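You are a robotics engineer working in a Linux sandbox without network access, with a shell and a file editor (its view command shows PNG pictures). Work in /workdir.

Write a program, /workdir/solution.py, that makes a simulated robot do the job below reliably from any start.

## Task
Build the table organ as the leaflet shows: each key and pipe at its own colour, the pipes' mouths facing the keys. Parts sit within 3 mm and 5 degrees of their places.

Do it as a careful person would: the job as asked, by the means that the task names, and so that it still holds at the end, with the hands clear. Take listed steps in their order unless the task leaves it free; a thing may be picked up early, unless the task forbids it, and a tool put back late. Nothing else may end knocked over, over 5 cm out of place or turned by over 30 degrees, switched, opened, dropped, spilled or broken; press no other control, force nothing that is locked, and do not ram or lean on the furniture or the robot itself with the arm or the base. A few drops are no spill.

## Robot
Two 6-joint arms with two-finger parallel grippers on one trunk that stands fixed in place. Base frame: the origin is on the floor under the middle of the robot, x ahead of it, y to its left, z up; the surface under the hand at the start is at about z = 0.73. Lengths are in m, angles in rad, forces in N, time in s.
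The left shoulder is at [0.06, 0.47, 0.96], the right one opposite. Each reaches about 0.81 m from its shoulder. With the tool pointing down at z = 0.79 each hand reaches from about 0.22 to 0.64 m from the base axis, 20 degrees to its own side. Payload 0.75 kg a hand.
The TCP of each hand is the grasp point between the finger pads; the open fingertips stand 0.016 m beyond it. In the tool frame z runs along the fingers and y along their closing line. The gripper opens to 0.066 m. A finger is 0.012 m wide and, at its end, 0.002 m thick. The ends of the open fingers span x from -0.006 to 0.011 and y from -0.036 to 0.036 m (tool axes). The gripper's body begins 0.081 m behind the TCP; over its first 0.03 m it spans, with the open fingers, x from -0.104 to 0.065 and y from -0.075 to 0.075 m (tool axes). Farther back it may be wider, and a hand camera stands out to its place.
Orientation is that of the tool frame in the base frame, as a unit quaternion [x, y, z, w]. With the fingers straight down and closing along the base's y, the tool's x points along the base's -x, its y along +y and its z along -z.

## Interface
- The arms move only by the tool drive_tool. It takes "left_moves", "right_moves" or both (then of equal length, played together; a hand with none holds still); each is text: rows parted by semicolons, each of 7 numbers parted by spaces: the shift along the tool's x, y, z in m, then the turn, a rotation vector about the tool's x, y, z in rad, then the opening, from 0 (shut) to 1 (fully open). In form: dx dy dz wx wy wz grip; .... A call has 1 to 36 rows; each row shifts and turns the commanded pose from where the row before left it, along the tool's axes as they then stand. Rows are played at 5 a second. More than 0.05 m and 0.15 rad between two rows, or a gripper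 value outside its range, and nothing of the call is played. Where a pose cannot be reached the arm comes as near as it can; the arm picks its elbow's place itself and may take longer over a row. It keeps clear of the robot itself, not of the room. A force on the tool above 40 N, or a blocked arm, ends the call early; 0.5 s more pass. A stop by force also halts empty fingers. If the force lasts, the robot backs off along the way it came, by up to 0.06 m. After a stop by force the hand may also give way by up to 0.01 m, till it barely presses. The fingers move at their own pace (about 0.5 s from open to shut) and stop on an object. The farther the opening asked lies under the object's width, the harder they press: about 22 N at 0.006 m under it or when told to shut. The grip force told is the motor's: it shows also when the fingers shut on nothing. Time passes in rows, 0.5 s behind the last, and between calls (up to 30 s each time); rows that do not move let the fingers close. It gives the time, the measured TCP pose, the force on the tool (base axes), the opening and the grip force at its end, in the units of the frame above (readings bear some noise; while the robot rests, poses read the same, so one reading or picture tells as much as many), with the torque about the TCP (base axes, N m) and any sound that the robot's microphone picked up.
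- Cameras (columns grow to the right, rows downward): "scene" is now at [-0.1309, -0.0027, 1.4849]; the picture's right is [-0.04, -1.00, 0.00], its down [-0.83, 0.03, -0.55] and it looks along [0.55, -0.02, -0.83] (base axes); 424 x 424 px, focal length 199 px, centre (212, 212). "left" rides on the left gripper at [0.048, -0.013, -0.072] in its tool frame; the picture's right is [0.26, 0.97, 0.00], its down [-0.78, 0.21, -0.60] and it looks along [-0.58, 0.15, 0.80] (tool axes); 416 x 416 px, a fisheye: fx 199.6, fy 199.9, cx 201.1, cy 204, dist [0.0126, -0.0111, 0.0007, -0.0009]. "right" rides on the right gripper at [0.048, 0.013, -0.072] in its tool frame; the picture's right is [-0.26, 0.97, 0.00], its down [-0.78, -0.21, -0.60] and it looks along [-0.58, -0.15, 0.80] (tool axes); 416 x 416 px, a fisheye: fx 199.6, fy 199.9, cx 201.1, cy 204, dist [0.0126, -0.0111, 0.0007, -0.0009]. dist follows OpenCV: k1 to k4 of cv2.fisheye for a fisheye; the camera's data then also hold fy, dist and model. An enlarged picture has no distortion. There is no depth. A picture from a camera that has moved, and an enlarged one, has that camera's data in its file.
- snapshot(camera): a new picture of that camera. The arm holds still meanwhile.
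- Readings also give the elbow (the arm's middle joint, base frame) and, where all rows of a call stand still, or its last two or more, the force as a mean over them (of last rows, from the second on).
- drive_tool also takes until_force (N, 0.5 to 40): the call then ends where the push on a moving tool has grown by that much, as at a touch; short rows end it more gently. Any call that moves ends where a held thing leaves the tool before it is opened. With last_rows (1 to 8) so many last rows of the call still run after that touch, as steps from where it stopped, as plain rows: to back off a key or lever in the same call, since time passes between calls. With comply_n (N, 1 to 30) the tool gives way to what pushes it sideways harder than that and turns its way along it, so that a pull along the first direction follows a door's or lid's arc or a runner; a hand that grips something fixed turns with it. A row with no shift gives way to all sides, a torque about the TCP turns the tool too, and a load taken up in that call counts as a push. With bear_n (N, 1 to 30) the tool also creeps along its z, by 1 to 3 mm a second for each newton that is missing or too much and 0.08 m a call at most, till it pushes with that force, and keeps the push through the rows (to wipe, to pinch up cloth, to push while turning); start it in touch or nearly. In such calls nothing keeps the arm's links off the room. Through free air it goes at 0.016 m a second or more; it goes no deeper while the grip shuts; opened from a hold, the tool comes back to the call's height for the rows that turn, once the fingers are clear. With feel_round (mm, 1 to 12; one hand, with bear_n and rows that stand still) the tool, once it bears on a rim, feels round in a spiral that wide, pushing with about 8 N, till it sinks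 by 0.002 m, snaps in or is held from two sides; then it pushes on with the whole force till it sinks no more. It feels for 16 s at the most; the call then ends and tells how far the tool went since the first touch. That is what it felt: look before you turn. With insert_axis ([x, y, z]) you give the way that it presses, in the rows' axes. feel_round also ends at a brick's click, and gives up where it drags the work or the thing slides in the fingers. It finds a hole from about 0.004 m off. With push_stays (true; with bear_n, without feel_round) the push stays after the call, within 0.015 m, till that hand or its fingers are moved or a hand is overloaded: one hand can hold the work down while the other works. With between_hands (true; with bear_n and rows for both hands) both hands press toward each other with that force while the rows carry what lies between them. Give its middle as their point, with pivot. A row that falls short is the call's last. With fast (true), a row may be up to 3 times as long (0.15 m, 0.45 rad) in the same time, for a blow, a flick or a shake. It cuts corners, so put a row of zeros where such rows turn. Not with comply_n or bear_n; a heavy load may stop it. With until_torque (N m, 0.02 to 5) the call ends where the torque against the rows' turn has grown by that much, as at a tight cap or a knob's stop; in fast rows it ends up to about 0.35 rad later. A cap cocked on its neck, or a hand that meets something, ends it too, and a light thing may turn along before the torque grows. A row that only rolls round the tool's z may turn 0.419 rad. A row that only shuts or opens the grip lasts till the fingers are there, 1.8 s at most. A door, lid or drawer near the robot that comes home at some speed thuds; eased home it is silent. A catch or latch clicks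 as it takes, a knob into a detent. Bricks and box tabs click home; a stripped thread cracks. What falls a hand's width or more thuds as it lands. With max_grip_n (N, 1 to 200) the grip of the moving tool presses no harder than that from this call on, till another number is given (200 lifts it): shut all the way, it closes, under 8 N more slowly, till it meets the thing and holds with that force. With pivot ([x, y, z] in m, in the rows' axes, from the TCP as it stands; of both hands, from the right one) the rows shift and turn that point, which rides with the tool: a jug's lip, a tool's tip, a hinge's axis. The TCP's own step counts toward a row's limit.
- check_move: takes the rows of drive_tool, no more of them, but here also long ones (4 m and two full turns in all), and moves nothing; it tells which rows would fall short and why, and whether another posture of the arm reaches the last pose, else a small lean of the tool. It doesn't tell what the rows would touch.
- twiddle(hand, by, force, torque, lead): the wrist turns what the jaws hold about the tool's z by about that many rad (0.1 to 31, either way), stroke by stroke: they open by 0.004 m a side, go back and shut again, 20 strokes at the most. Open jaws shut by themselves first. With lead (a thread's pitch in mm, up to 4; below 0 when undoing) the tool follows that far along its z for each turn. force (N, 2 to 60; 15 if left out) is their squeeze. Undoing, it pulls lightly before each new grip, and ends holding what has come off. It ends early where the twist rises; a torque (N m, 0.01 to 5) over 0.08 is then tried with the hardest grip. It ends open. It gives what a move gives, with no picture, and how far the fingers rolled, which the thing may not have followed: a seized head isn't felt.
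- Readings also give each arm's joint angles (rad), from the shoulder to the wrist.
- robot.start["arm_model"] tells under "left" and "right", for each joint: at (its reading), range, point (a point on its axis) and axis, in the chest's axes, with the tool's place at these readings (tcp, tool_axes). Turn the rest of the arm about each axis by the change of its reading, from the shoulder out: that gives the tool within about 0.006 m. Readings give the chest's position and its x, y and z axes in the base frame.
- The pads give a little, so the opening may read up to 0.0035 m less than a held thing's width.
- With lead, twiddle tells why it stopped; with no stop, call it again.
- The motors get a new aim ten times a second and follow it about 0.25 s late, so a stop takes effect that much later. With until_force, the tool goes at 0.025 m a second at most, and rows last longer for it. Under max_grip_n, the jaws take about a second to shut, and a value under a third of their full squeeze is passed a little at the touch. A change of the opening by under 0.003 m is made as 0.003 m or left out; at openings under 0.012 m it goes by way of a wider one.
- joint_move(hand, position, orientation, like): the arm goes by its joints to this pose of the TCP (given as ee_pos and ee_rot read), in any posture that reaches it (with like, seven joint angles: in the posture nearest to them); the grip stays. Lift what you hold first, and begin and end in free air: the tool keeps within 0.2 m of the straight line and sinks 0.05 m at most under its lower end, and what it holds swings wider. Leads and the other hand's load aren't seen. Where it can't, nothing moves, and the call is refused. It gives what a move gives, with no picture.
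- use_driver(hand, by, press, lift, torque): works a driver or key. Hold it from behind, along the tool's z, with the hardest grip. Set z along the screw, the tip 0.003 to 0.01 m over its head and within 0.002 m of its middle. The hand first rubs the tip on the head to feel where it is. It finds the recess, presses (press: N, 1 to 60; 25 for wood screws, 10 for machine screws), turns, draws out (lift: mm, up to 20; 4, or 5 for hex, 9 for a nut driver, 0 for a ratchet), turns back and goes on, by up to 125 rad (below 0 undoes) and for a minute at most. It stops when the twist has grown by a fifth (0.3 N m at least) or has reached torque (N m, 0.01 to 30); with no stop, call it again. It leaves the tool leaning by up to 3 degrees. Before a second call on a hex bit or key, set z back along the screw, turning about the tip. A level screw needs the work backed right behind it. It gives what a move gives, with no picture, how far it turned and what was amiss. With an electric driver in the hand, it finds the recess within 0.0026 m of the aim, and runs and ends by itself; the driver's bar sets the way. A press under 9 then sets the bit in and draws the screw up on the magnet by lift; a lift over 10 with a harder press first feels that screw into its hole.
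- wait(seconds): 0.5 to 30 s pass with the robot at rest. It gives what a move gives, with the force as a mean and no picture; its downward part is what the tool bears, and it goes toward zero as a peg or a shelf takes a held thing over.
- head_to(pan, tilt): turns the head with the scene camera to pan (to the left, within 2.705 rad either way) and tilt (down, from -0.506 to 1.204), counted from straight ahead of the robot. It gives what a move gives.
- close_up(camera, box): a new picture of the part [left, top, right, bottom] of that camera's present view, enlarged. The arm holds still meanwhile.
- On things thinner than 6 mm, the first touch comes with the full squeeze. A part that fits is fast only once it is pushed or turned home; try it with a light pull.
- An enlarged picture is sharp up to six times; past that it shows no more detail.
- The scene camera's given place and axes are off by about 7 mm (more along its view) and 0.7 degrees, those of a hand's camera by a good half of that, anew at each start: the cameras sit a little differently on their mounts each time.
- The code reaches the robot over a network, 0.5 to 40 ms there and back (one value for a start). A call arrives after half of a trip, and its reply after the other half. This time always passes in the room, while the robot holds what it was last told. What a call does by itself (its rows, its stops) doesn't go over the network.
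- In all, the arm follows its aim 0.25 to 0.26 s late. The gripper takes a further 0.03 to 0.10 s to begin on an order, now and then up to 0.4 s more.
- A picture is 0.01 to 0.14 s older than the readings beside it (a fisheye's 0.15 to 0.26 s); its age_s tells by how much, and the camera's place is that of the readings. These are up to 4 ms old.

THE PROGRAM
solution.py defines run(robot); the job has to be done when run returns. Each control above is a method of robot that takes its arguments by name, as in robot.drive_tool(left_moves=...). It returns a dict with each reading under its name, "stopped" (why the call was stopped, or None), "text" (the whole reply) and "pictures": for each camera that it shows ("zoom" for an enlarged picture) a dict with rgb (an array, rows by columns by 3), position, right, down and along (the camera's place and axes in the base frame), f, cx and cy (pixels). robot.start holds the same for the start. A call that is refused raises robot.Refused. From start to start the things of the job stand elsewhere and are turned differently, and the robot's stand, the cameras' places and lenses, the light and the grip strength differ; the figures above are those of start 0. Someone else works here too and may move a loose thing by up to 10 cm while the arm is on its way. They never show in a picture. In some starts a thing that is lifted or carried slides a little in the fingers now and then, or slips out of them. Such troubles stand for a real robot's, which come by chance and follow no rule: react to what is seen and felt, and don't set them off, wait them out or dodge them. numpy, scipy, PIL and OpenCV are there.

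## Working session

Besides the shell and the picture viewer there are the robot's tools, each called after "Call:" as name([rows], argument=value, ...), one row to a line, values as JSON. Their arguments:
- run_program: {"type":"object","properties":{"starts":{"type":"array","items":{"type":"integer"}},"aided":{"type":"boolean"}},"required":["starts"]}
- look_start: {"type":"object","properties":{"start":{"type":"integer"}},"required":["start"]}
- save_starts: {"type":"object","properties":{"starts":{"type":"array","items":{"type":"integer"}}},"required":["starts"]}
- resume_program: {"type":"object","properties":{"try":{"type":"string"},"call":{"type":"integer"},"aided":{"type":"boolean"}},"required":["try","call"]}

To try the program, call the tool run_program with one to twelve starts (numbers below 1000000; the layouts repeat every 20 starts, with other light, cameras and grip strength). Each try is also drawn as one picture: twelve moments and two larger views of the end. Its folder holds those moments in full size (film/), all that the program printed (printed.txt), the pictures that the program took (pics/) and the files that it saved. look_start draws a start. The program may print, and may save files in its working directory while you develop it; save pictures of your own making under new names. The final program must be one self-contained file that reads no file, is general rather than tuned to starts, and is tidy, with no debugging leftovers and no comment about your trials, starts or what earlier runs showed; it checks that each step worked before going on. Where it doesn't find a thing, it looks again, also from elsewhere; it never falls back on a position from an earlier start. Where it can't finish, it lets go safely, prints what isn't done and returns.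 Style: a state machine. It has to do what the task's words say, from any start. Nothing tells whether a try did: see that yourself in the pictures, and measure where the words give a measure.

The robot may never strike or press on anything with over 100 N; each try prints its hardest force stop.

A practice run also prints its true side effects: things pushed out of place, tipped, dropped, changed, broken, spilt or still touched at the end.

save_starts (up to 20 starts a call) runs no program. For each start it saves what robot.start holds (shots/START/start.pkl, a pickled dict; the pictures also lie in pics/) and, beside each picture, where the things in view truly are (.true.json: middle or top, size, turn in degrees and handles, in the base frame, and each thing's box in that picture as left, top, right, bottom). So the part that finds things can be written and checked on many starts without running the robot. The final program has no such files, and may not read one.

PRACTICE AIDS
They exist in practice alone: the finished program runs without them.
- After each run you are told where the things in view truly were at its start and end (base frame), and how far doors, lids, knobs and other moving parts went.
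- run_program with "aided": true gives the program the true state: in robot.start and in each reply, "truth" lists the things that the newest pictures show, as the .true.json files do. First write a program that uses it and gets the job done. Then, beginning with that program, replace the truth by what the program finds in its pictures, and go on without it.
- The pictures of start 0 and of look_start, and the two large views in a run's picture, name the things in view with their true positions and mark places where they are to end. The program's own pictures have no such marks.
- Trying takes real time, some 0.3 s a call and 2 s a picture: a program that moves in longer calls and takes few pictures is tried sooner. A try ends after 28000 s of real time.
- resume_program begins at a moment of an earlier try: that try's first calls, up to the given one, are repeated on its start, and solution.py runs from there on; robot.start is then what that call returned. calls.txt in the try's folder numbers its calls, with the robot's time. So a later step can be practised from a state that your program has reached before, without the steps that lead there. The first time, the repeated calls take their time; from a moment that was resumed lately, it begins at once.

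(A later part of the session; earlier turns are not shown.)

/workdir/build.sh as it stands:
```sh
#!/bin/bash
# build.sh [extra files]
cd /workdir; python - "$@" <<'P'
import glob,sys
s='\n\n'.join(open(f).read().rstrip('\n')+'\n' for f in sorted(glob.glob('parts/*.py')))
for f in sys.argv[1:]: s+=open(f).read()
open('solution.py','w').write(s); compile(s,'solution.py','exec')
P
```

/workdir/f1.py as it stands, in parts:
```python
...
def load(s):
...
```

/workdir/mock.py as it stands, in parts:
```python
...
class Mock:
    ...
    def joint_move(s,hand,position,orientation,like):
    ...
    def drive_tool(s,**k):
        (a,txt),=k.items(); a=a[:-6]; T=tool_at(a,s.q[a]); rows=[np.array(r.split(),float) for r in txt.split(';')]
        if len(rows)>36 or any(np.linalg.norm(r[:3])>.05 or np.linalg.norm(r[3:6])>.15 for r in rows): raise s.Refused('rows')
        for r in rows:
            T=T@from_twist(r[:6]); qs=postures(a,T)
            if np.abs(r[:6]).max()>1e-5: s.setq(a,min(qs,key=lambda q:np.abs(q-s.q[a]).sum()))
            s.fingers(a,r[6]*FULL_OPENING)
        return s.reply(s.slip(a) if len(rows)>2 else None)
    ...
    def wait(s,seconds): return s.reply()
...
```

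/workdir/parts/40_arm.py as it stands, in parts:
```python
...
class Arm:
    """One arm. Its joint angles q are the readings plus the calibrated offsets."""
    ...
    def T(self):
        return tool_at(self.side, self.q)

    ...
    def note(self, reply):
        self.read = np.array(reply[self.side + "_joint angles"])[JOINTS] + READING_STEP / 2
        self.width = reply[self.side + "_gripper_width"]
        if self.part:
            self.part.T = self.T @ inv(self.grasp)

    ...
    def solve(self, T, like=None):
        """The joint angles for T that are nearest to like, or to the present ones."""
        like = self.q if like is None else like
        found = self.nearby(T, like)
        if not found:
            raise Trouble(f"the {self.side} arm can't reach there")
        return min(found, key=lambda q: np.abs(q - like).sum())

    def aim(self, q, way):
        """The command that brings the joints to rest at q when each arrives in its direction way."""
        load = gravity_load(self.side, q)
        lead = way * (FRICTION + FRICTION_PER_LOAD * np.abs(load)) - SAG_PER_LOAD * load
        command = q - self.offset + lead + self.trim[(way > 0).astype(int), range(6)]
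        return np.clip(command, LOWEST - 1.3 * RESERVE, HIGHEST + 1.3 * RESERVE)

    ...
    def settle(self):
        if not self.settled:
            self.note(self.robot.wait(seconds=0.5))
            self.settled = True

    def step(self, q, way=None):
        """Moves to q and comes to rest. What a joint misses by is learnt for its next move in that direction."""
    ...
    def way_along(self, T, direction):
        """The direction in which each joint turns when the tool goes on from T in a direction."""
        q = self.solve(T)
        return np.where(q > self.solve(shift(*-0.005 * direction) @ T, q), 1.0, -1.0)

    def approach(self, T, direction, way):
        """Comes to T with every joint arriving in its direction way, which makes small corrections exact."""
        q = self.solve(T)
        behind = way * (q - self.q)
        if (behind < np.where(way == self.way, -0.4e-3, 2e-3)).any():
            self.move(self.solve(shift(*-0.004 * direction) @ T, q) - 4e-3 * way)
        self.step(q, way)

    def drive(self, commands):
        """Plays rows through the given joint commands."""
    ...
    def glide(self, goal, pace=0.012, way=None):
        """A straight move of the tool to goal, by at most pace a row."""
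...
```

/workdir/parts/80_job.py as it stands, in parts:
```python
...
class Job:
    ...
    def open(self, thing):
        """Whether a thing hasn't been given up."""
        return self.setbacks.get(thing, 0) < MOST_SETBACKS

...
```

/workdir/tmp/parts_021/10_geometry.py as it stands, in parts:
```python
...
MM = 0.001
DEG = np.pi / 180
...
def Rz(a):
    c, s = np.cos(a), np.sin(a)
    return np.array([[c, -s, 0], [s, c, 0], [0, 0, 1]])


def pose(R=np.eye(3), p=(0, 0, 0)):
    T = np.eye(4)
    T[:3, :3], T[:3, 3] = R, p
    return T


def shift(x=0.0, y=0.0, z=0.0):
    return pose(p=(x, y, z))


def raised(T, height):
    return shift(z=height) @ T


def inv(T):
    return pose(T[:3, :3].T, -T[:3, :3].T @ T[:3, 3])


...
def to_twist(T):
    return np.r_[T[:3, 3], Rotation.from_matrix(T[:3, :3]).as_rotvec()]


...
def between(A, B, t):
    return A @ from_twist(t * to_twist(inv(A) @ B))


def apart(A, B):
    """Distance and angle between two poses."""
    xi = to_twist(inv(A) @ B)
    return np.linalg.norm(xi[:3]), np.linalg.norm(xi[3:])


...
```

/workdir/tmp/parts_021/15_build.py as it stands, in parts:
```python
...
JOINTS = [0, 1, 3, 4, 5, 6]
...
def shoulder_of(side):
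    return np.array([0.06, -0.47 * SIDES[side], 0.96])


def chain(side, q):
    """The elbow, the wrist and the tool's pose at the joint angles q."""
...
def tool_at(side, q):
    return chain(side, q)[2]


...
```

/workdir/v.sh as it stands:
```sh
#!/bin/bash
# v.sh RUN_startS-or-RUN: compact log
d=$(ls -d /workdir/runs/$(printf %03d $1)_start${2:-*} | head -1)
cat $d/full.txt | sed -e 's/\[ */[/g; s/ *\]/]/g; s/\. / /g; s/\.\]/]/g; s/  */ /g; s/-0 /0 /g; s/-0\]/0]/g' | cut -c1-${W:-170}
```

```bash
cd /workdir && python - <<'P'
exec(open('lib.py').read())
L=pickle.load(open('runs/022_start44/log.pkl','rb'))
for s,c,b,r,h,n,f in L['moves']:
    if 599<=n<=608 or 628<=n<=635 or 776<=n<=783 or 805<=n<=812 or 713<=n<=720: print(n,s,(tool_at(s,r)[:3,3]*1e3).round(1),((tool_at(s,c)[:3,3]-tool_at(s,r)[:3,3])*1e3).round(1),f)
P
sed -n 598,610p runs/022_start44/calls.txt; cat dev/x1.py | head -40
```

```text
599 right [484.1 -52.6 847.1] [ 2.8 -1.4  0. ] [1.3, 0.5, -5.0]
600 right [483.8 -54.3 840.9] [ 5.3  7.5 38.4] [1.7, 0.7, 2.0]
601 right [484.3 -54.6 839.7] [2.8 0.4 7.7] [-0.7, -1.3, 0.9]
604 right [484.5 -54.  832.8] [ 2.6 -0.2 14.6] [-1.4, -1.7, 15.7]
605 right [484.5 -54.  832.8] [ 3.  -0.2 -2.1] [-2.2, -1.9, 15.4]
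608 right [485.4 -53.3 856.4] [  2.1  -0.9 -25.7] [2.5, 2.1, -4.9]
628 right [483.6 -54.  838.5] [ 3.8 -0.1  9.7] [-3.0, -1.1, 1.2]
631 right [485.  -53.1 832.8] [ 2.4 -1.  15.4] [-1.8, -1.1, 16.0]
632 right [485.8 -53.9 832.8] [ 1.4  0.  -1.5] [-3.0, -5.1, 12.9]
635 right [486.7 -52.2 856.6] [  0.6  -1.7 -25.3] [4.4, 4.0, -4.8]
713 left [482.7  36.6 836.6] [3.2 0.2 6.9] [2.2, -1.8, 2.2]
716 left [482.3  37.2 820.7] [ 3.6 -0.4 22.9] [-5.8, 4.5, 5.0]
717 left [482.3  37.2 820.7] [ 3.5 -0.8  4.7] [-6.8, 4.6, 5.1]
720 left [482.1  36.9 820.2] [ 3.7 -0.5  5.2] [-2.2, 1.3, -0.2]
776 right [547.2 -54.9 839.1] [ 3.9 -0.1  9.5] [-0.1, -0.8, 2.4]
779 right [548.4 -55.1 832.7] [ 2.6  0.  15.9] [-2.8, -3.7, 11.4]
780 right [548.3 -54.9 832.9] [ 3.  -0.4 -1.1] [-5.7, -4.7, 11.9]
783 right [549.7 -56.  855.4] [  1.7   0.7 -23.5] [0.7, 0.5, -4.6]
805 right [547.4 -55.4 840.2] [3.6 0.1 8.2] [0.5, 0.5, 1.7]
808 right [547.5 -55.3 824.2] [ 3.6  0.  24.2] [0.3, -0.6, 3.6]
809 right [547.4 -55.1 824.4] [ 3.5 -0.3  6.5] [0.4, 0.0, 5.0]
812 right [546.7 -55.  823.3] [ 4.2 -0.4  7.5] [4.1, 2.6, 0.5]
598 573.0 s snapshot
599 574.4 s joint_move
600 575.1 s joint_move
601 576.2 s wait
602 576.2 s close_up
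603 576.3 s snapshot
604 579.0 s drive_tool
605 580.0 s wait
606 580.0 s close_up
607 580.1 s snapshot
608 582.6 s drive_tool
609 583.8 s joint_move
610 584.8 s wait

def run(robot):
    np.set_printoptions(precision=2,suppress=True)
    def jm(q,like=True,side='left'):
        q=np.array(q); T=tool_at(side,q); k=dict(like=np.insert(q,2,0).tolist()) if like else {}
        try: r=robot.joint_move(hand=side,position=T[:3,3].tolist(),orientation=Rotation.from_matrix(T[:3,:3]).as_quat().tolist(),**k)
        except robot.Refused as e: print('refused',e); return
        print(q,'->',np.array(r[side+'_joint angles']),r['t'],r['stopped'],'|',r['text'].split('\n')[0][:150]); return r
    jm([0.3,0.2,1.3,0.5,1.3,1.5]); jm([0.42,0.45,0.87,0.86,1.23,1.94]); jm([0.42,0.65,0.87,0.86,1.23,1.94])
    r=jm([0.17,0.42,0.83,1.11,0.56,0.22]); print(r['text'][:600])
    jm([0.1,0.54,0.52,0.9,0.87,0.53]); jm([0.1,0.3,1.2,0.9,0.87,0.53]); jm([0.1,0.0,1.7,0.9,0.87,0.53])
```

```bash
cd /workdir && cat > dev/x2.py <<'P'

def run(robot):
    np.set_printoptions(precision=1,suppress=True)
    S={'r':robot.start}
    R=Rotation.from_quat(robot.start['right_ee_rot']).as_matrix()
    def show(tag,r):
        S['r']=r; print(tag,np.array(r['right_ee_pos'])*1e3,r['right_contact_force'],r['stopped'],flush=True); return r['right_ee_pos'][2]*1e3
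    def go(tag,*steps,**k):
        rows='; '.join(' '.join('%.5f'%v for v in (*R.T@(np.array(s[:3])*MM),*R.T@(Z*(s[3] if len(s)>3 else 0)*DEG),0)) for s in steps)
        r=robot.drive_tool(right_moves=rows,**k)
        if k: print('   ',r['t'],r['text'][:330].replace('\n',' '))
        return show(tag,r)
    z0=show('start',robot.start); d=0
    for k in range(3):
        d+=4
        if go('press',(0,0,-4),(0,0,0))<z0-5: break
    go('up',*[(0,0,(d+22)/6)]*6)
    z=go('down',*[(0,0,-22/7)]*7)
    for k,off in enumerate([(0,0,0),(2,0,0),(-2,0,0),(0,2,0),(0,-2,0),(0,0,.5)]):
        if k:
            go('up',*[(0,0,4)]*6); go('off %s'%(off,),(off[0]*2,off[1]*2,0,off[2])); z=go('down',*[(0,0,-3)]*7)
        if z>z0-5:
            z=go('feel',(0,0,0),(0,0,0),bear_n=10,feel_round=4,insert_axis=(R.T@-Z).tolist())
            show('wait',robot.wait(seconds=0.5))
P
./build.sh dev/x2.py
```

```text
(no output)
```

Call:
resume_program(try="022_start44", call=605)

```text
start 44: the program ran to its end; ended at 646 s after 26 calls; force stops 0; side effects: organ rail is still touched; picture: runs/024_start44/film.png
truly, at the start (base frame, m): organ wind chest middle [0.491, -0.014, 0.769], turned -87.0 degrees; black key rail middle [0.263, -0.049, 0.748], turned -88.0 degrees; pipe rack board middle [0.326, 0.024, 0.75], turned -92.0 degrees; red organ key middle [0.601, -0.303, 0.738], turned -62.0 degrees; orange organ key middle [0.354, -0.395, 0.738], turned -96.0 degrees; yellow organ key middle [0.562, -0.482, 0.738], turned -30.0 degrees; green organ key middle [0.363, -0.254, 0.738], turned -96.0 degrees; teal organ key middle [0.441, -0.523, 0.738], turned 109.0 degrees; blue organ key middle [0.517, -0.33, 0.738], turned -12.0 degrees; purple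 organ key middle [0.361, -0.312, 0.738], turned -82.0 degrees; pink organ key middle [0.483, -0.229, 0.738], turned 76.0 degrees; red lipped organ pipe middle [0.586, 0.307, 0.841], turned -89.0 degrees; orange lipped organ pipe middle [0.6, 0.423, 0.833], turned -111.0 degrees; yellow lipped organ pipe middle [0.58, 0.25, 0.825], turned -92.0 degrees; green lipped organ pipe middle [0.593, 0.365, 0.821], turned -77.0 degrees; teal lipped organ pipe middle [0.522, 0.374, 0.815], turned -103.0 degrees
truly, at the end (base frame, m): organ wind chest middle [0.484, -0.021, 0.769], turned -88.0 degrees; black key rail middle [0.476, -0.021, 0.805], turned -88.0 degrees; pipe rack board middle [0.326, 0.024, 0.75], turned -92.0 degrees; red organ key middle [0.601, -0.303, 0.738], turned -62.0 degrees; orange organ key middle [0.442, 0.068, 0.804], turned -89.0 degrees; yellow organ key middle [0.443, 0.031, 0.804], turned -88.0 degrees; green organ key middle [0.445, -0.004, 0.804], turned -88.0 degrees; teal organ key middle [0.446, -0.041, 0.804], turned -88.0 degrees; blue organ key middle [0.447, -0.076, 0.804], turned -88.0 degrees; purple organ key middle [0.447, -0.111, 0.804], turned -89.0 degrees; pink organ key middle [0.449, -0.148, 0.804], turned -88.0 degrees; red lipped organ pipe middle [0.586, 0.307, 0.841], turned -89.0 degrees; orange lipped organ pipe middle [0.6, 0.423, 0.833], turned -111.0 degrees; yellow lipped organ pipe middle [0.58, 0.25, 0.825], turned -92.0 degrees; green lipped organ pipe middle [0.593, 0.365, 0.821], turned -77.0 degrees; teal lipped organ pipe middle [0.522, 0.374, 0.815], turned -103.0 degrees
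.0] None
press [487.1 -52.3 833.5] [-4.0, -5.0, 19.2] None
press [487.9 -51.3 833.5] [-4.6, -5.3, 21.3] None
up [482.1 -55.4 832.9] [-1.0, 1.7, -3.4] None
down [484.3 -54.9 826.7] [-0.5, 0.2, 3.5] None
up [482.1 -56.7 831.2] [1.1, 2.5, -5.1] None
off (2, 0, 0) [484.9 -56.1 838.7] [-6.8, -4.7, -1.8] None
down [489.6 -53.7 834.5] [3.5, 1.8, 11.9] None
    607.3 t: 607.3 left_ee_pos: [0.2451, 0.6178, 1.1169] left_ee_rot: [-0.021, 0.999, -0.017, -0.018] left_contact_force: [0.7, 0.2, -0.1] left_mean force: [-0.06, 0.06, -0.02] left_ft_torque: [0.02, -0.02, 0.02] left_gripper_width: 0.0281 left_grasp_force: 0.0 left_joint angles: [-0.677, -0.354, 0.0, 1.742, 0.003, 1.803, -0.635] left_elb
feel [489.2 -53.1 832.3] [3.5, 4.2, 8.3] None
wait [489.2 -53.1 832.3] [4.2, 3.4, 7.7] None
up [483.7 -58.2 833.1] [1.5, 0.9, -3.1] None
off (-2, 0, 0) [480.3 -58.2 832.4] [12.1, 10.5, -3.3] None
down [482.6 -56.5 828.2] [1.5, 1.4, 1.2] None
up [478.  -57.1 832.7] [4.2, 5.2, -5.7] None
off (0, 2, 0) [479.4 -56.4 837.5] [-4.2, -2.7, -3.0] None
down [484.7 -57.  832. ] [0.5, -2.3, 3.5] None
    627.1 t: 627.1 left_ee_pos: [0.2451, 0.6178, 1.1169] left_ee_rot: [-0.021, 0.999, -0.017, -0.018] left_contact_force: [-0.1, -0.5, -0.3] left_mean force: [0.02, 0.04, 0.05] left_ft_torque: [-0.01, 0.0, 0.01] left_gripper_width: 0.0281 left_grasp_force: 0.0 left_joint angles: [-0.677, -0.354, 0.0, 1.742, 0.003, 1.803, -0.635] left_elbo
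feel [480.3 -58.  821.9] [-3.7, -3.1, 0.6] stopped in row 2 (right hand): it sank and bears again, or is held from two sides; the commanded pose is now the measured one
wait [480.4 -58.  822. ] [-2.7, -1.2, 0.2] None
up [477.6 -59.5 828.5] [2.9, 4.4, -6.1] None
off (0, -2, 0) [476.6 -59.4 833.8] [12.8, 13.8, -4.9] None
down [478.5 -59.4 828.8] [1.1, 0.7, 3.4] None
up [473.3 -59.5 832.8] [4.3, 5.3, -6.8] None
off (0, 0, 0.5) [473.6 -59.6 834.6] [2.8, 5.2, -6.5] None
down [479.  -59.7 831.8] [2.0, 2.5, 1.3] None
    645.5 t: 645.5 left_ee_pos: [0.2452, 0.6178, 1.1169] left_ee_rot: [-0.021, 0.999, -0.017, -0.018] left_contact_force: [-0.1, 0.5, -0.2] left_mean force: [-0.01, -0.01, -0.09] left_ft_torque: [0.0, 0.01, 0.02] left_gripper_width: 0.0281 left_grasp_force: 0.1 left_joint angles: [-0.677, -0.354, 0.0, 1.742, 0.003, 1.803, -0.635] left_elb
feel [475.7 -62.5 821.8] [-1.5, -1.9, 0.2] stopped in row 2 (right hand): it sank and bears again, or is held from two sides; the commanded pose is now the measured one
wait [475.7 -62.4 821.8] [-2.6, -1.6, 0.2] None
```

```bash
cd /workdir && cat > dev/x2.py <<'P'

def run(robot):
    np.set_printoptions(precision=1,suppress=True)
    arm=Arm(robot,'right'); arm.opening=0; T0=arm.T; z0=T0[2,3]; rng=np.random.default_rng(0)
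    def st(): arm.settle(); return (arm.T[:3,3]-T0[:3,3])*1e3
    def out(): return st()[2]>-5
    def feel():
        r=robot.drive_tool(right_moves='0 0 0 0 0 0 0; 0 0 0 0 0 0 0',bear_n=10,feel_round=3,insert_axis=(arm.T[:3,:3].T@-Z).tolist())
        arm.note(r); arm.command=arm.read; arm.settled=False; return r['t'],(r['stopped'] or '')[22:50]
    def star(G,amp):
        q=arm.q; cs=[]
        for a in (0,90,45,135):
            for s in (1,-1): cs.append(arm.aim(arm.solve(shift(*s*amp*MM*(Rz(a*DEG)@X))@G),way))
        cs.append(arm.aim(arm.solve(G),way)); arm.drive([c for c in cs for _ in (0,1)])
    print('feel first',feel(),st())
    if not out(): T0=pose(arm.T[:3,:3],np.r_[arm.T[:2,3],z0])
    for k in range(20):
        arm.glide(raised(T0,0.02),pace=.005); arm.step(arm.solve(raised(T0,0.02)))
        off=Rz(k*77*DEG)@X*1.3*MM; T=shift(*off)@T0@pose(Rotation.from_rotvec(T0[2,:3]*rng.normal(0,.15*DEG)).as_matrix())
        way=arm.way_along(T,-Z)
        for h in (0.011,0.007,0.006): arm.approach(raised(T,h),-Z,way)
        a=st(); G=raised(T,-0.011); arm.glide(G,pace=.003,way=way); line=[k,a,'->',st()]
        for n in range(2):
            if out():
                if k%2: line+=['feel',feel(),st()]
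                else: star(raised(G,.003),4+2*n); line+=['star',st()]
        print(*line,flush=True)
        if not out(): arm.glide(raised(pose(arm.T[:3,:3],np.r_[arm.T[:2,3],z0]),0.012),pace=.005)
P
./build.sh dev/x2.py
```

```text
(no output)
```

Call:
resume_program(try="022_start44", call=605)

```text
start 44: the program ran to its end; ended at 957 s after 309 calls; force stops 0; side effects: organ rail is still touched; picture: runs/025_start44/film.png
truly, at the start (base frame, m): organ wind chest middle [0.491, -0.014, 0.769], turned -87.0 degrees; black key rail middle [0.263, -0.049, 0.748], turned -88.0 degrees; pipe rack board middle [0.326, 0.024, 0.75], turned -92.0 degrees; red organ key middle [0.601, -0.303, 0.738], turned -62.0 degrees; orange organ key middle [0.354, -0.395, 0.738], turned -96.0 degrees; yellow organ key middle [0.562, -0.482, 0.738], turned -30.0 degrees; green organ key middle [0.363, -0.254, 0.738], turned -96.0 degrees; teal organ key middle [0.441, -0.523, 0.738], turned 109.0 degrees; blue organ key middle [0.517, -0.33, 0.738], turned -12.0 degrees; purple organ key middle [0.361, -0.312, 0.738], turned -82.0 degrees; pink organ key middle [0.483, -0.229, 0.738], turned 76.0 degrees; red lipped organ pipe middle [0.586, 0.307, 0.841], turned -89.0 degrees; orange lipped organ pipe middle [0.6, 0.423, 0.833], turned -111.0 degrees; yellow lipped organ pipe middle [0.58, 0.25, 0.825], turned -92.0 degrees; green lipped organ pipe middle [0.593, 0.365, 0.821], turned -77.0 degrees; teal lipped organ pipe middle [0.522, 0.374, 0.815], turned -103.0 degrees
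truly, at the end (base frame, m): organ wind chest middle [0.49, -0.019, 0.769], turned -87.0 degrees; black key rail middle [0.485, -0.012, 0.83], turned -87.0 degrees; pipe rack board middle [0.326, 0.024, 0.75], turned -92.0 degrees; red organ key middle [0.601, -0.303, 0.738], turned -62.0 degrees; orange organ key middle [0.446, 0.069, 0.804], turned -87.0 degrees; yellow organ key middle [0.448, 0.033, 0.804], turned -86.0 degrees; green organ key middle [0.45, -0.002, 0.804], turned -87.0 degrees; teal organ key middle [0.452, -0.039, 0.804], turned -87.0 degrees; blue organ key middle [0.454, -0.074, 0.804], turned -87.0 degrees; purple organ key middle [0.455, -0.109, 0.804], turned -88.0 degrees; pink organ key middle [0.457, -0.146, 0.804], turned -87.0 degrees; red lipped organ pipe middle [0.586, 0.307, 0.841], turned -89.0 degrees; orange lipped organ pipe middle [0.6, 0.423, 0.833], turned -111.0 degrees; yellow lipped organ pipe middle [0.58, 0.25, 0.825], turned -92.0 degrees; green lipped organ pipe middle [0.593, 0.365, 0.821], turned -77.0 degrees; teal lipped organ pipe middle [0.522, 0.374, 0.815], turned -103.0 degrees
feel first (585.0, 't hand): it sank and bears a') [-0.9  0.2 -8.4]
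0 [1.5 0.1 6.2] -> [ 2.8  1.3 -0. ] star [4.5 2.3 0.3] star [ 4.2  0.2 -0.7]
1 [0.4 0.3 5.3] -> [ 3.2  0.5 -1.1] feel (627.3, 't hand): it sank and bears a') [ -0.   -1.  -11.5]
2 [-1.   1.5  5.8] -> [ 1.   1.9 -1.2] star [ 1.5  2.1 -1.4] star [ -0.5  -1.7 -12.1]
3 [-1.5 -0.4  6.1] -> [ -0.4  -1.6 -11. ]
4 [-0.4 -0.7  4.4] -> [ -0.1  -0.  -10.4]
5 [1.6 1.4 7.3] -> [ 2.1  2.8 -1.9] feel (702.0, 't hand): it sank and bears a') [ -0.5  -0.8 -12.5]
6 [-0.5  0.5  5.2] -> [ 1.7  0.2 -6.6]
7 [-2.2  1.6  5.1] -> [-0.8 -0.2 -9. ]
8 [-1.3 -1.4  5.4] -> [ 0.3 -1.5 -9.9]
9 [ 1.7 -1.7  5.7] -> [ 4.8  0.3 -2.4] feel (778.6, '') [ 6.8  0.8 -5.8]
10 [1.6 1.4 7.3] -> [ 2.4  1.2 -5.4]
11 [-0.5  1.2  7.4] -> [ -0.4   0.3 -12.4]
12 [-3.5  2.6  6.8] -> [-2.1  0.9 -8.6]
13 [ 0.8 -2.8  6.4] -> [ 4.1 -4.4 -7.7]
14 [ 2.7 -0.7  5.4] -> [ 4.  -0.6 -5.7]
15 [0.7 1.  7.1] -> [ 2.   2.  -5.2]
16 [-1.8  1.6  6.7] -> [-0.3  2.1 -4.8] star [-0.   1.  -4.6] star [-0.3  0.5 -5.2]
17 [-1.5 -1.1  6.1] -> [ 0.4  1.3 -4.9] feel (927.0, '') [ 0.4  1.3 -6.3]
18 [ 0.5 -1.4  4.7] -> [ 2.   0.8 -6.1]
19 [0.5 1.  5.2] -> [ 2.6  2.1 -6.5]
```

```bash
cd /workdir && for s in 47 51 54; do echo == $s; ./v.sh 22 $s | grep -B4 -A6 "can't be taken" | cut -c1-230; done
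```

```text
== 47
survey [74] missing [] chest [505.05 -28.84] -90.1
[77 90s] red key: right tip[0 -14 6] z[0 0.2 -1] x[0 -1 -0.2] q[0.3 0.6 1.7 0 0.6 0] gap16 cost0.07
 closed [91] w19.2 off [0.7 0.2 0.3 0.1 0 0.1]
 next [94] 
Setback: the red key can't be taken to its place as it is held.
 set down [101] [535.36 -362.29 802.01]
survey [109] missing [] chest [505.05 -28.83] -90.1
[112 135s] red key: right tip[0 32 7] z[0 -0.4 -0.9] x[0 -0.9 0.4] q[-0.1 0.9 1.3 0.4 1.1 1] gap16 cost0.26
 closed [125] w18.9 off [-0.7 -0.5 -0.2 0.2 0 0.2]
 next [128] right tip[0 33 6] z[0 -0.4 -0.9] x[0 -0.9 0.4] q[0.8 0.6 1.1 0.4 0.8 1.3] gap14 cost0.52 | left tip[0 -14 7] z[0 0.6 -0.8] x[0 0.8 0.6] q[1.1 0.4 1.8 -1.1 0.7
 closed [150] w19.2 off [1.4 -0.1 -0.2 -0.5 -0.7 0.2]
== 51
looked [79] missing []
[82 97s] red key: right tip[0 -14 5] z[0 0 -1] x[0 -1 0] q[0.5 0.9 1.1 0 1.1 0.4] gap16 cost0.06
 closed [100] w18.9 off [0.1 -0.5 -1.2 -0.5 0.2 0.4]
 next [103] 
Setback: the red key can't be taken to its place as it is held.
 set down [110] [581.64 -286.8 802.6]
survey [119] missing [] chest [544.64 63.53] -91.4
[122 150s] red key: right tip[0 32 7] z[0 -0.6 -0.8] x[0 0.8 -0.6] q[0.6 0.9 1.2 -0.7 1.1 1.9] gap16 cost0.22
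 closed [140] w18.9 off [0.1 -0.3 -1.3 -0.2 0.2 0.1]
 next [143] right tip[0 34 9] z[0 -0.5 -0.8] x[0 0.8 -0.5] q[0.6 0.7 1.1 0.7 1.3 -1.4] gap14 cost0.49 | left tip[0 -14 7] z[0 0.6 -0.8] x[0 0.8 0.6] q[0.8 0.5 1.3 0.3 0.9
 closed [165] w19.1 off [-1.1 0.4 1 -0.2 0.2 -0.2]
== 54
survey [142] missing [] chest [475.63 25.38] 163.5
[145 173s] red key: right tip[0 -14 5] z[0 0 -1] x[0 -1 0] q[0.3 0.6 1.8 0 0.7 0.4] gap16 cost0.06
 closed [161] w18.8 off [-1.1 0.6 -0.1 -0.2 -0.2 0]
 next [164] 
Setback: the red key can't be taken to its place as it is held.
 set down [171] [512.22 -333.73 798.52]
survey [180] missing [] chest [475.62 25.38] 163.5
[183 219s] red key: right tip[0 10 5] z[0 0 -1] x[0 -1 0] q[0.3 0.7 1.6 0 0.8 -2.7] gap16 cost0.05
 closed [199] w18.8 off [-0.2 0.3 0 -0.2 -0.1 0]
 next [202] right tip[0 10 4] z[0 0 -1] x[0 -1 0] q[1.2 0.2 2.2 -1.7 1 -2.5] gap14 cost0.68 | left tip[0 -32 9] z[0 0.9 -0.4] x[0 0.4 0.9] q[1.1 0.6 1.8 0.2 -0.8 1.8] gap
 closed [220] w19.1 off [-0.7 0.3 0.5 0.3 -0.1 0.4]
--
survey [368] missing [] chest [475.6 25.37] 163.5
[371 403s] orange key: right tip[0 -14 6] z[0 0.2 -1] x[0 1 0.2] q[0.2 0.3 2.4 -0.3 0.5 -0.6] gap16 cost0.07
 closed [388] w19.1 off [-0.4 -0.7 -0.2 0.3 -0.2 0.1]
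 next [391] 
Setback: the orange key can't be taken to its place as it is held.
 set down [397] [285.68 -514.61 796.45]
survey [403] missing [] chest [475.6 25.38] 163.5
[406 440s] orange key: right tip[0 32 7] z[0 -0.6 -0.8] x[0 -0.8 0.6] q[0.5 0.5 2.4 -0.7 0.8 -0.4] gap16 cost0.29
 closed [420] w18.8 off [0.2 -0.6 0.6 -0.1 -0.3 0.2]
 next [423] right tip[0 32 7] z[0 -0.6 -0.8] x[0 -0.8 0.6] q[0.7 1.1 0.6 0.4 0.9 2.3] gap9 cost1.54
 431 [1.1 0.9 32.7] [1.2 0.9 33.8] rot [2.1 -0.1 -0.2] 0.21 0.92 0.98 0.68 
```

```bash
cd /workdir && python - <<'P'
exec(open('lib.py').read())
np.set_printoptions(precision=2)
L=pickle.load(open('runs/022_start44/log.pkl','rb'))
s0=pickle.load(open('shots/0/start.pkl','rb')); print([np.round(j['range'],2) for j in s0['arm_model']['left']['joints']] if 'joints' in s0['arm_model']['left'] else s0['arm_model']['left'])
for s,c,b,r,h,n,f in L['moves']:
    if 1200<=n<=1222: print(n,s,b,'->',r,(tool_at(s,r)[:3,3]*1e3).round(0),f,h)
P
sed -n 1200,1215p runs/022_start44/calls.txt | tr '\n' ';'; ./v.sh 22 44 | awk '/\[11[89][0-9]|\[12[0-9][0-9]| 12[0-9][0-9] /' | cut -c1-260 | head -14; cat runs/023_start44/printed.txt | cut -c1-200 | head -12
```

```text
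{'at': [0.89047, 0.19792, 0.0, 1.39103, -0.00017, 1.568, 0.88575], 'range': [[-3.05433, 3.05433], [-1.81514, 1.22173], [0.0, 0.0], [0.03491, 3.10669], [-3.05433, 3.05433], [-1.8326, 2.19911], [-3.05433, 3.05433]], 'point': [[0.06, 0.47, -0.048], [0.06, 0.47, 0.0], [0.06, 0.47, 0.0], [0.1338, 0.3788, 0.2824], [0.2596, 0.2233, 0.2788], [0.3225, 0.1456, 0.277], [0.3215, 0.1469, 0.1722]], 'axis': [[0.0, 0.0, -1.0], [0.7773, 0.6291, 0.0], [0.0, 0.0, 0.0], [0.7773, 0.6291, 0.0], [-0.629, 0.7772, 0.0182], [0.7773, 0.6291, 0.0001], [0.0096, -0.012, 0.9999]], 'slides': [False, False, False, False, False, False, False], 'tcp': [0.3207, 0.148, 0.0773], 'tool_axes': [[-1.0, 0.0039, 0.0088], [0.004, 0.9999, 0.012], [-0.0088, 0.012, -0.9999]]}
1202 left [0.43 0.67 0.94 0.84 1.22 1.89] -> [0.43 0.67 1.03 0.92 1.13 1.8 ] [546.  89. 997.] [5.2, -2.6, 19.4] True
1203 left [0.43 0.67 1.03 0.92 1.13 1.8 ] -> [0.43 0.67 1.03 0.92 1.13 1.8 ] [547.  89. 996.] [5.3, -3.4, 18.5] True
1206 left [0.43 0.67 1.03 0.92 1.13 1.8 ] -> [0.43 0.67 0.88 0.85 1.23 1.94] [ 549.   91. 1045.] [-12.0, 4.9, -3.2] True
1207 left [0.43 0.67 0.88 0.85 1.23 1.94] -> [0.15 0.81 0.04 0.73 0.95 0.74] [ 690.  265. 1304.] [6.9, -1.4, 7.4] True
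1208 left [0.15 0.81 0.04 0.73 0.95 0.74] -> [0.15 0.82 0.12 0.73 0.95 0.74] [ 703.  262. 1271.] [29.0, -8.9, 25.6] True
1209 left [0.15 0.82 0.12 0.73 0.95 0.74] -> [0.1  0.82 0.15 0.76 1.06 0.75] [ 702.  283. 1245.] [24.8, -5.8, 17.0] True
1210 left [0.1  0.82 0.15 0.76 1.06 0.75] -> [0.1  0.82 0.15 0.76 1.06 0.75] [ 702.  283. 1245.] [25.4, -6.8, 17.5] True
1211 left [0.1  0.82 0.15 0.76 1.06 0.75] -> [-0.14  0.92  0.15  0.64  1.53 -0.02] [ 694.  440. 1100.] [29.3, 4.4, 17.5] True
1212 left [-0.14  0.92  0.15  0.64  1.53 -0.02] -> [-0.14  0.93  0.15  0.64  1.53 -0.02] [ 695.  440. 1099.] [29.7, 4.1, 18.0] True
1213 left [-0.14  0.93  0.15  0.64  1.53 -0.02] -> [0.18 0.93 0.15 0.22 1.92 0.68] [ 610.  326. 1042.] [29.7, -6.3, 16.8] True
1214 left [0.18 0.93 0.15 0.22 1.92 0.68] -> [0.18 0.93 0.15 0.22 1.92 0.68] [ 610.  326. 1042.] [29.4, -6.8, 16.2] True
1215 left [0.18 0.93 0.15 0.22 1.92 0.68] -> [0.33 0.94 0.15 0.7  1.5  0.46] [ 610.  144. 1097.] [28.2, -10.2, 17.5] True
1216 left [0.33 0.94 0.15 0.7  1.5  0.46] -> [0.33 0.94 0.15 0.7  1.5  0.46] [ 610.  143. 1096.] [28.4, -10.5, 17.1] True
1217 left [0.33 0.94 0.15 0.7  1.5  0.46] -> [0.24 0.92 0.15 0.75 1.66 0.51] [ 603.  197. 1104.] [28.8, -6.2, 11.3] True
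1218 left [0.24 0.92 0.15 0.75 1.66 0.51] -> [0.24 1.03 0.15 0.76 1.71 0.51] [ 606.  197. 1036.] [7.2, -1.5, 4.2] True
1200 1140.2 s close_up;1201 1141.0 s snapshot;1202 1145.6 s drive_tool;1203 1146.6 s wait;1204 1146.6 s close_up;1205 1146.7 s snapshot;1206 1150.0 s drive_tool;1207 1154.0 s joint_move;1208 1155.0 s wait;1209 1156.8 s joint_move;1210 1157.8 s wait;1211 1160.0 s joint_move;1212 1161.0 s wait;1213 1163.1 s joint_move;1214 1164.2 s wait;1215 1166.4 s joint_move; next [1185] left tip[1 0 177] z[0.8 0 -0.6] x[0.6 0 0.8] q[0.4 0.7 1.1 0.9 1.1 1.7] gap14 cost1.57
 next [1186] left tip[1 0 177] z[0.8 0 -0.6] x[0.6 0 0.8] q[0.4 0.7 1.1 0.9 1.1 1.7] gap14 cost2.32
 1201 [-0.4 0 47.5] [-0.3 0 47.5] rot [0 0.1 0] 0.74 0.96 0.64 0.82 
 1205 [2.9 1.9 28.7] [3.1 2.1 28.7] rot [-0.4 0.5 1.1] 0.96 0.95 0.92 0.89 
 STOPPED 1218 drive_tool stopped in row 33 (left hand): the arm was blocked; the commanded pose is now the measured one
[0.3 0.2 1.3 0.5 1.3 1.5] -> [0.3  0.21 0.   1.31 0.49 1.3  1.5 ] 2.4 None | t: 2.4
[0.42 0.45 0.87 0.86 1.23 1.94] -> [0.42 0.46 0.   0.89 0.85 1.23 1.93] 3.5 None | t: 3.5
[0.42 0.65 0.87 0.86 1.23 1.94] -> [0.42 0.65 0.   0.88 0.86 1.23 1.93] 4.5 None | t: 4.5
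[0.17 0.42 0.83 1.11 0.56 0.22] -> [0.17 0.46 0.   0.84 1.1  0.56 0.22] 6.4 None | t: 6.4
t: 6.4
left_ee_pos: [0.6849, 0.2659, 1.2833]
left_ee_rot: [-0.206, 0.677, -0.579, 0.404]
left_contact_force: [8.8, -0.7, 1.2]
left_ft_torque: [0.1, 0.05, -0.09]
left_gripper_width: 0.0661
left_grasp_force: 0.0
left_joint angles: [0.171, 0.457, 0.0, 0.84, 1.105, 0.562, 0.22]
```

```bash
cd /workdir && cat > dev/x3.py <<'P'

def run(robot):
    np.set_printoptions(precision=2,suppress=True)
    def rep(tag,r):
        q=np.array(r['left_joint angles'])[JOINTS]; print(tag,q,r['t'],r['stopped']); return q
    def jm(q,like=True):
        q=np.array(q); T=tool_at('left',q); k=dict(like=np.insert(q,2,0).tolist()) if like else {}
        try: return rep('jm %s'%q,robot.joint_move(hand='left',position=T[:3,3].tolist(),orientation=Rotation.from_matrix(T[:3,:3]).as_quat().tolist(),**k))
        except robot.Refused as e: print('refused',e); return np.zeros(6)
    def along(q,d,n):
        e,w,T=chain('left',q); u=w-shoulder_of('left'); u=T[:3,:3].T@u/np.linalg.norm(u)*d
        return rep('rows %.3f x%d'%(d,n),robot.drive_tool(left_moves='; '.join(['%.4f %.4f %.4f 0 0 0 0'%tuple(u)]*n)))
    q=rep('start',robot.start)
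    q=along(q,-.03,4)
    if q[2]<.4: q=jm([0.15,0.0,1.7,0.73,0.95,0.74])
    if q[2]<.4: q=jm([0.15,-0.3,2.1,0.73,0.95,0.74],False)
    if q[2]<.4: q=jm([0.15,0.7,0.25,0.73,0.95,0.74]); q=jm([0.15,0.6,0.5,0.73,0.95,0.74]); q=jm([0.15,0.3,1.1,0.73,0.95,0.74])
    if q[2]<.4: q=along(q,.02,4); q=along(q,-.02,8)
P
./build.sh dev/x3.py
```

```text
(no output)
```

Call:
resume_program(try="022_start44", call=1208)

```text
start 44: the program ran to its end; ended at 1165 s after 8 calls; force stops 0; side effects: organ pipe is still touched; organ pipe does not stay where it was left; picture: runs/026_start44/film.png
truly, at the start (base frame, m): organ wind chest middle [0.491, -0.014, 0.769], turned -87.0 degrees; black key rail middle [0.263, -0.049, 0.748], turned -88.0 degrees; pipe rack board middle [0.326, 0.024, 0.75], turned -92.0 degrees; red organ key middle [0.601, -0.303, 0.738], turned -62.0 degrees; orange organ key middle [0.354, -0.395, 0.738], turned -96.0 degrees; yellow organ key middle [0.562, -0.482, 0.738], turned -30.0 degrees; green organ key middle [0.363, -0.254, 0.738], turned -96.0 degrees; teal organ key middle [0.441, -0.523, 0.738], turned 109.0 degrees; blue organ key middle [0.517, -0.33, 0.738], turned -12.0 degrees; purple organ key middle [0.361, -0.312, 0.738], turned -82.0 degrees; pink organ key middle [0.483, -0.229, 0.738], turned 76.0 degrees; red lipped organ pipe middle [0.586, 0.307, 0.841], turned -89.0 degrees; orange lipped organ pipe middle [0.6, 0.423, 0.833], turned -111.0 degrees; yellow lipped organ pipe middle [0.58, 0.25, 0.825], turned -92.0 degrees; green lipped organ pipe middle [0.593, 0.365, 0.821], turned -77.0 degrees; teal lipped organ pipe middle [0.522, 0.374, 0.815], turned -103.0 degrees
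truly, at the end (base frame, m): organ wind chest middle [0.492, -0.013, 0.769], turned -87.0 degrees; black key rail middle [0.485, -0.013, 0.805], turned -87.0 degrees; pipe rack board middle [0.548, -0.01, 0.806], turned -87.0 degrees; red organ key middle [0.601, -0.303, 0.738], turned -62.0 degrees; orange organ key middle [0.448, 0.075, 0.804], turned -87.0 degrees; yellow organ key middle [0.45, 0.039, 0.804], turned -86.0 degrees; green organ key middle [0.452, 0.004, 0.804], turned -87.0 degrees; teal organ key middle [0.454, -0.033, 0.804], turned -87.0 degrees; blue organ key middle [0.456, -0.068, 0.804], turned -87.0 degrees; purple organ key middle [0.457, -0.104, 0.804], turned -88.0 degrees; pink organ key middle [0.459, -0.141, 0.804], turned -87.0 degrees; red lipped organ pipe middle [0.536, 0.122, 0.891], turned -162.0 degrees; orange lipped organ pipe middle [0.733, 0.291, 1.14], turned -86.0 degrees; yellow lipped organ pipe middle [0.544, 0.043, 0.875], turned -85.0 degrees; green lipped organ pipe middle [0.545, 0.008, 0.872], turned -91.0 degrees; teal lipped organ pipe middle [0.522, 0.374, 0.815], turned -103.0 degrees
start [0.15 0.81 0.11 0.74 0.95 0.73] 1154.9 None
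rows -0.030 x4 [0.15 0.81 0.15 0.74 0.95 0.73] 1156.2 None
jm [0.15 0.   1.7  0.73 0.95 0.74] [0.17 0.83 0.15 0.68 1.79 1.05] 1158.2 None
jm [ 0.15 -0.3   2.1   0.73  0.95  0.74] [0.17 0.83 0.15 0.67 1.87 1.09] 1159.4 None
refused it found no way there; nothing moved
refused it found no way there; nothing moved
jm [0.15 0.3  1.1  0.73 0.95 0.74] [0.14 0.83 0.15 0.6  1.67 1.13] 1161.2 None
rows 0.020 x4 [0.13 0.78 0.15 0.6  1.38 1.07] 1162.5 None
rows -0.020 x8 [0.13 0.81 0.15 0.6  1.47 1.1 ] 1164.7 None
```

```bash
cd /workdir && cat > dev/x3.py <<'P'

def run(robot):
    np.set_printoptions(precision=2,suppress=True)
    def rep(tag,r):
        q=np.array(r['left_joint angles'])[JOINTS]; print(tag,q,r['t'],r['stopped']); return q
    def jm(q,like=True):
        q=np.array(q); T=tool_at('left',q); k=dict(like=np.insert(q,2,0).tolist()) if like else {}
        try: return rep('jm %s'%q,robot.joint_move(hand='left',position=T[:3,3].tolist(),orientation=Rotation.from_matrix(T[:3,:3]).as_quat().tolist(),**k))
        except robot.Refused as e: print('refused',e); return np.zeros(6)
    C=[np.array((0.17,0.42,0.83,1.11,0.56,0.22))]
    def rows(*qs):
        P=[tool_at('left',C[0])]
        for q in qs:
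            T=tool_at('left',np.array(q)); last=P[-1]; n=int(max(np.array(apart(last,T))/(.03,.1)))+1; P+=[between(last,T,k/n) for k in range(1,n+1)]
        C[0]=np.array(qs[-1])
        return rep('rows %d'%len(P),robot.drive_tool(left_moves='; '.join(' '.join('%.5f'%v for v in (*to_twist(inv(A)@B),0)) for A,B in zip(P,P[1:]))))
    q=rep('start',robot.start)
    for k in range(3):
        w=(1.11,0.56,0.22)
        q=rows((.17,.75,.2,*w)); q=rows((.17,.75,.35,*w),(.17,.75,.5,*w),(.17,.75,.7,*w))
        if q[2]>.45: break
    jm((0.17,0.42,0.83,1.11,0.56,0.22))
P
./build.sh dev/x3.py
```

```text
(no output)
```

Call:
resume_program(try="022_start44", call=1208)

```text
start 44: the program ran to its end; ended at 1169 s after 7 calls; force stops 0; side effects: organ pipe is still touched; organ pipe does not stay where it was left; picture: runs/027_start44/film.png
truly, at the start (base frame, m): organ wind chest middle [0.491, -0.014, 0.769], turned -87.0 degrees; black key rail middle [0.263, -0.049, 0.748], turned -88.0 degrees; pipe rack board middle [0.326, 0.024, 0.75], turned -92.0 degrees; red organ key middle [0.601, -0.303, 0.738], turned -62.0 degrees; orange organ key middle [0.354, -0.395, 0.738], turned -96.0 degrees; yellow organ key middle [0.562, -0.482, 0.738], turned -30.0 degrees; green organ key middle [0.363, -0.254, 0.738], turned -96.0 degrees; teal organ key middle [0.441, -0.523, 0.738], turned 109.0 degrees; blue organ key middle [0.517, -0.33, 0.738], turned -12.0 degrees; purple organ key middle [0.361, -0.312, 0.738], turned -82.0 degrees; pink organ key middle [0.483, -0.229, 0.738], turned 76.0 degrees; red lipped organ pipe middle [0.586, 0.307, 0.841], turned -89.0 degrees; orange lipped organ pipe middle [0.6, 0.423, 0.833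], turned -111.0 degrees; yellow lipped organ pipe middle [0.58, 0.25, 0.825], turned -92.0 degrees; green lipped organ pipe middle [0.593, 0.365, 0.821], turned -77.0 degrees; teal lipped organ pipe middle [0.522, 0.374, 0.815], turned -103.0 degrees
truly, at the end (base frame, m): organ wind chest middle [0.492, -0.013, 0.769], turned -87.0 degrees; black key rail middle [0.485, -0.013, 0.805], turned -87.0 degrees; pipe rack board middle [0.548, -0.01, 0.806], turned -87.0 degrees; red organ key middle [0.601, -0.303, 0.738], turned -62.0 degrees; orange organ key middle [0.448, 0.075, 0.804], turned -87.0 degrees; yellow organ key middle [0.45, 0.039, 0.804], turned -86.0 degrees; green organ key middle [0.452, 0.004, 0.804], turned -87.0 degrees; teal organ key middle [0.454, -0.033, 0.804], turned -87.0 degrees; blue organ key middle [0.456, -0.068, 0.804], turned -87.0 degrees; purple organ key middle [0.457, -0.104, 0.804], turned -88.0 degrees; pink organ key middle [0.459, -0.141, 0.804], turned -87.0 degrees; red lipped organ pipe middle [0.536, 0.122, 0.891], turned -162.0 degrees; orange lipped organ pipe middle [0.847, 0.273, 1.086], turned -73.0 degrees; yellow lipped organ pipe middle [0.544, 0.043, 0.875], turned -85.0 degrees; green lipped organ pipe middle [0.545, 0.008, 0.872], turned -91.0 degrees; teal lipped organ pipe middle [0.522, 0.374, 0.815], turned -103.0 degrees
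start [0.15 0.81 0.11 0.74 0.95 0.73] 1154.9 None
rows 4 [0.17 0.83 0.14 1.04 0.58 0.29] 1156.2 None
rows 11 [0.16 1.08 0.15 0.77 0.84 0.65] 1158.7 None
rows 9 [0.17 0.81 0.14 1.06 0.58 0.27] 1160.8 None
rows 11 [0.16 1.08 0.15 0.77 0.84 0.65] 1163.4 None
rows 9 [0.17 0.83 0.14 1.06 0.58 0.27] 1165.6 None
rows 11 [0.16 1.08 0.15 0.77 0.84 0.66] 1168.1 None
jm [0.17 0.42 0.83 1.11 0.56 0.22] [0.15 1.06 0.15 0.72 0.94 0.73] 1169.3 stopped (left hand): the arm was blocked; the commanded pose is now the measured one
```

```bash
cd /workdir && cat > dev/x3.py <<'P'

def run(robot):
    np.set_printoptions(precision=2,suppress=True)
    def rep(tag,r):
        q=np.array(r['left_joint angles'])[JOINTS]; print(tag,q,r['t'],r['stopped']); return q
    def jm(q,like=True):
        q=np.array(q); T=tool_at('left',q); k=dict(like=np.insert(q,2,0).tolist()) if like else {}
        try: return rep('jm %s'%q,robot.joint_move(hand='left',position=T[:3,3].tolist(),orientation=Rotation.from_matrix(T[:3,:3]).as_quat().tolist(),**k))
        except robot.Refused as e: print('refused',e); return np.zeros(6)
    q0=np.array((0.17,0.42,0.83,1.11,0.56,0.22)); e,w,T=chain('left',q0); u=w-shoulder_of('left'); u/=np.linalg.norm(u); d=np.cross(u,np.cross(u,Z)); d/=np.linalg.norm(d)
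    def rows(*st):
        return rep('rows %s'%(st[0],),robot.drive_tool(left_moves='; '.join('%.5f %.5f %.5f 0 0 0 0'%tuple(T[:3,:3].T@(a*u+b*d)*MM) for a,b in st)))
    q=rep('start',robot.start)
    for out,down in ((20,0),(30,0),(30,25),(45,0),(30,-25)):
        rows(*[(out,0)]*4); q=rows(*[(-out,down)]*4)
        if q[2]>.45: break
    if q[2]<.45:
        for g in ((0.17,0.42,0.83,1.11-np.pi,-0.56,0.22-np.pi+.3),(0.17,-.6,1.9,0,1.2,0),(0.9,0.2,1.4,0,1.5,0.9)):
            q=jm(g)
            if q[2]>.45: break
    jm(q0)
P
./build.sh dev/x3.py
```

```text
(no output)
```

Call:
resume_program(try="022_start44", call=1208)

```text
start 44: the program ran to its end; ended at 1174 s after 13 calls; force stops 0; side effects: organ pipe is still touched; picture: runs/028_start44/film.png
truly, at the start (base frame, m): organ wind chest middle [0.491, -0.014, 0.769], turned -87.0 degrees; black key rail middle [0.263, -0.049, 0.748], turned -88.0 degrees; pipe rack board middle [0.326, 0.024, 0.75], turned -92.0 degrees; red organ key middle [0.601, -0.303, 0.738], turned -62.0 degrees; orange organ key middle [0.354, -0.395, 0.738], turned -96.0 degrees; yellow organ key middle [0.562, -0.482, 0.738], turned -30.0 degrees; green organ key middle [0.363, -0.254, 0.738], turned -96.0 degrees; teal organ key middle [0.441, -0.523, 0.738], turned 109.0 degrees; blue organ key middle [0.517, -0.33, 0.738], turned -12.0 degrees; purple organ key middle [0.361, -0.312, 0.738], turned -82.0 degrees; pink organ key middle [0.483, -0.229, 0.738], turned 76.0 degrees; red lipped organ pipe middle [0.586, 0.307, 0.841], turned -89.0 degrees; orange lipped organ pipe middle [0.6, 0.423, 0.833], turned -111.0 degrees; yellow lipped organ pipe middle [0.58, 0.25, 0.825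], turned -92.0 degrees; green lipped organ pipe middle [0.593, 0.365, 0.821], turned -77.0 degrees; teal lipped organ pipe middle [0.522, 0.374, 0.815], turned -103.0 degrees
truly, at the end (base frame, m): organ wind chest middle [0.492, -0.013, 0.769], turned -87.0 degrees; black key rail middle [0.485, -0.013, 0.805], turned -87.0 degrees; pipe rack board middle [0.548, -0.01, 0.806], turned -87.0 degrees; red organ key middle [0.601, -0.303, 0.738], turned -62.0 degrees; orange organ key middle [0.448, 0.075, 0.804], turned -87.0 degrees; yellow organ key middle [0.45, 0.039, 0.804], turned -86.0 degrees; green organ key middle [0.452, 0.004, 0.804], turned -87.0 degrees; teal organ key middle [0.454, -0.033, 0.804], turned -87.0 degrees; blue organ key middle [0.456, -0.068, 0.804], turned -87.0 degrees; purple organ key middle [0.457, -0.104, 0.804], turned -88.0 degrees; pink organ key middle [0.459, -0.141, 0.804], turned -87.0 degrees; red lipped organ pipe middle [0.536, 0.122, 0.891], turned -162.0 degrees; orange lipped organ pipe middle [0.755, 0.294, 1.328], turned -66.0 degrees; yellow lipped organ pipe middle [0.544, 0.043, 0.875], turned -85.0 degrees; green lipped organ pipe middle [0.545, 0.008, 0.872], turned -91.0 degrees; teal lipped organ pipe middle [0.522, 0.374, 0.815], turned -103.0 degrees
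start [0.15 0.81 0.11 0.74 0.95 0.73] 1154.9 None
rows (20, 0) [0.17 0.81 0.15 0.74 0.78 0.68] 1155.9 None
rows (-20, 0) [0.17 0.83 0.15 0.71 0.82 0.72] 1157.3 None
rows (30, 0) [0.17 0.82 0.15 0.72 0.79 0.7 ] 1158.5 None
rows (-30, 0) [0.17 0.83 0.15 0.71 0.83 0.73] 1160.1 None
rows (30, 0) [0.17 0.83 0.15 0.72 0.8  0.71] 1161.6 None
rows (-30, 25) [0.16 0.85 0.15 0.74 0.87 0.7 ] 1163.3 None
rows (45, 0) [0.16 0.96 0.18 0.9  0.65 0.47] 1164.8 None
rows (-45, 0) [0.16 0.99 0.15 0.84 0.73 0.56] 1166.5 None
rows (30, 0) [0.16 0.99 0.15 0.84 0.73 0.56] 1167.8 None
rows (-30, -25) [0.16 0.99 0.15 0.84 0.73 0.56] 1169.6 stopped in row 4 (left hand): the arm was blocked; the commanded pose is now the measured one
refused it found no way there; nothing moved
jm [ 0.17 -0.6   1.9   0.    1.2   0.  ] [ 0.17 -0.59  1.9   0.01  1.2  -0.01] 1172.3 None
jm [0.17 0.42 0.83 1.11 0.56 0.22] [0.17 0.43 0.84 1.1  0.57 0.23] 1174.4 None
```

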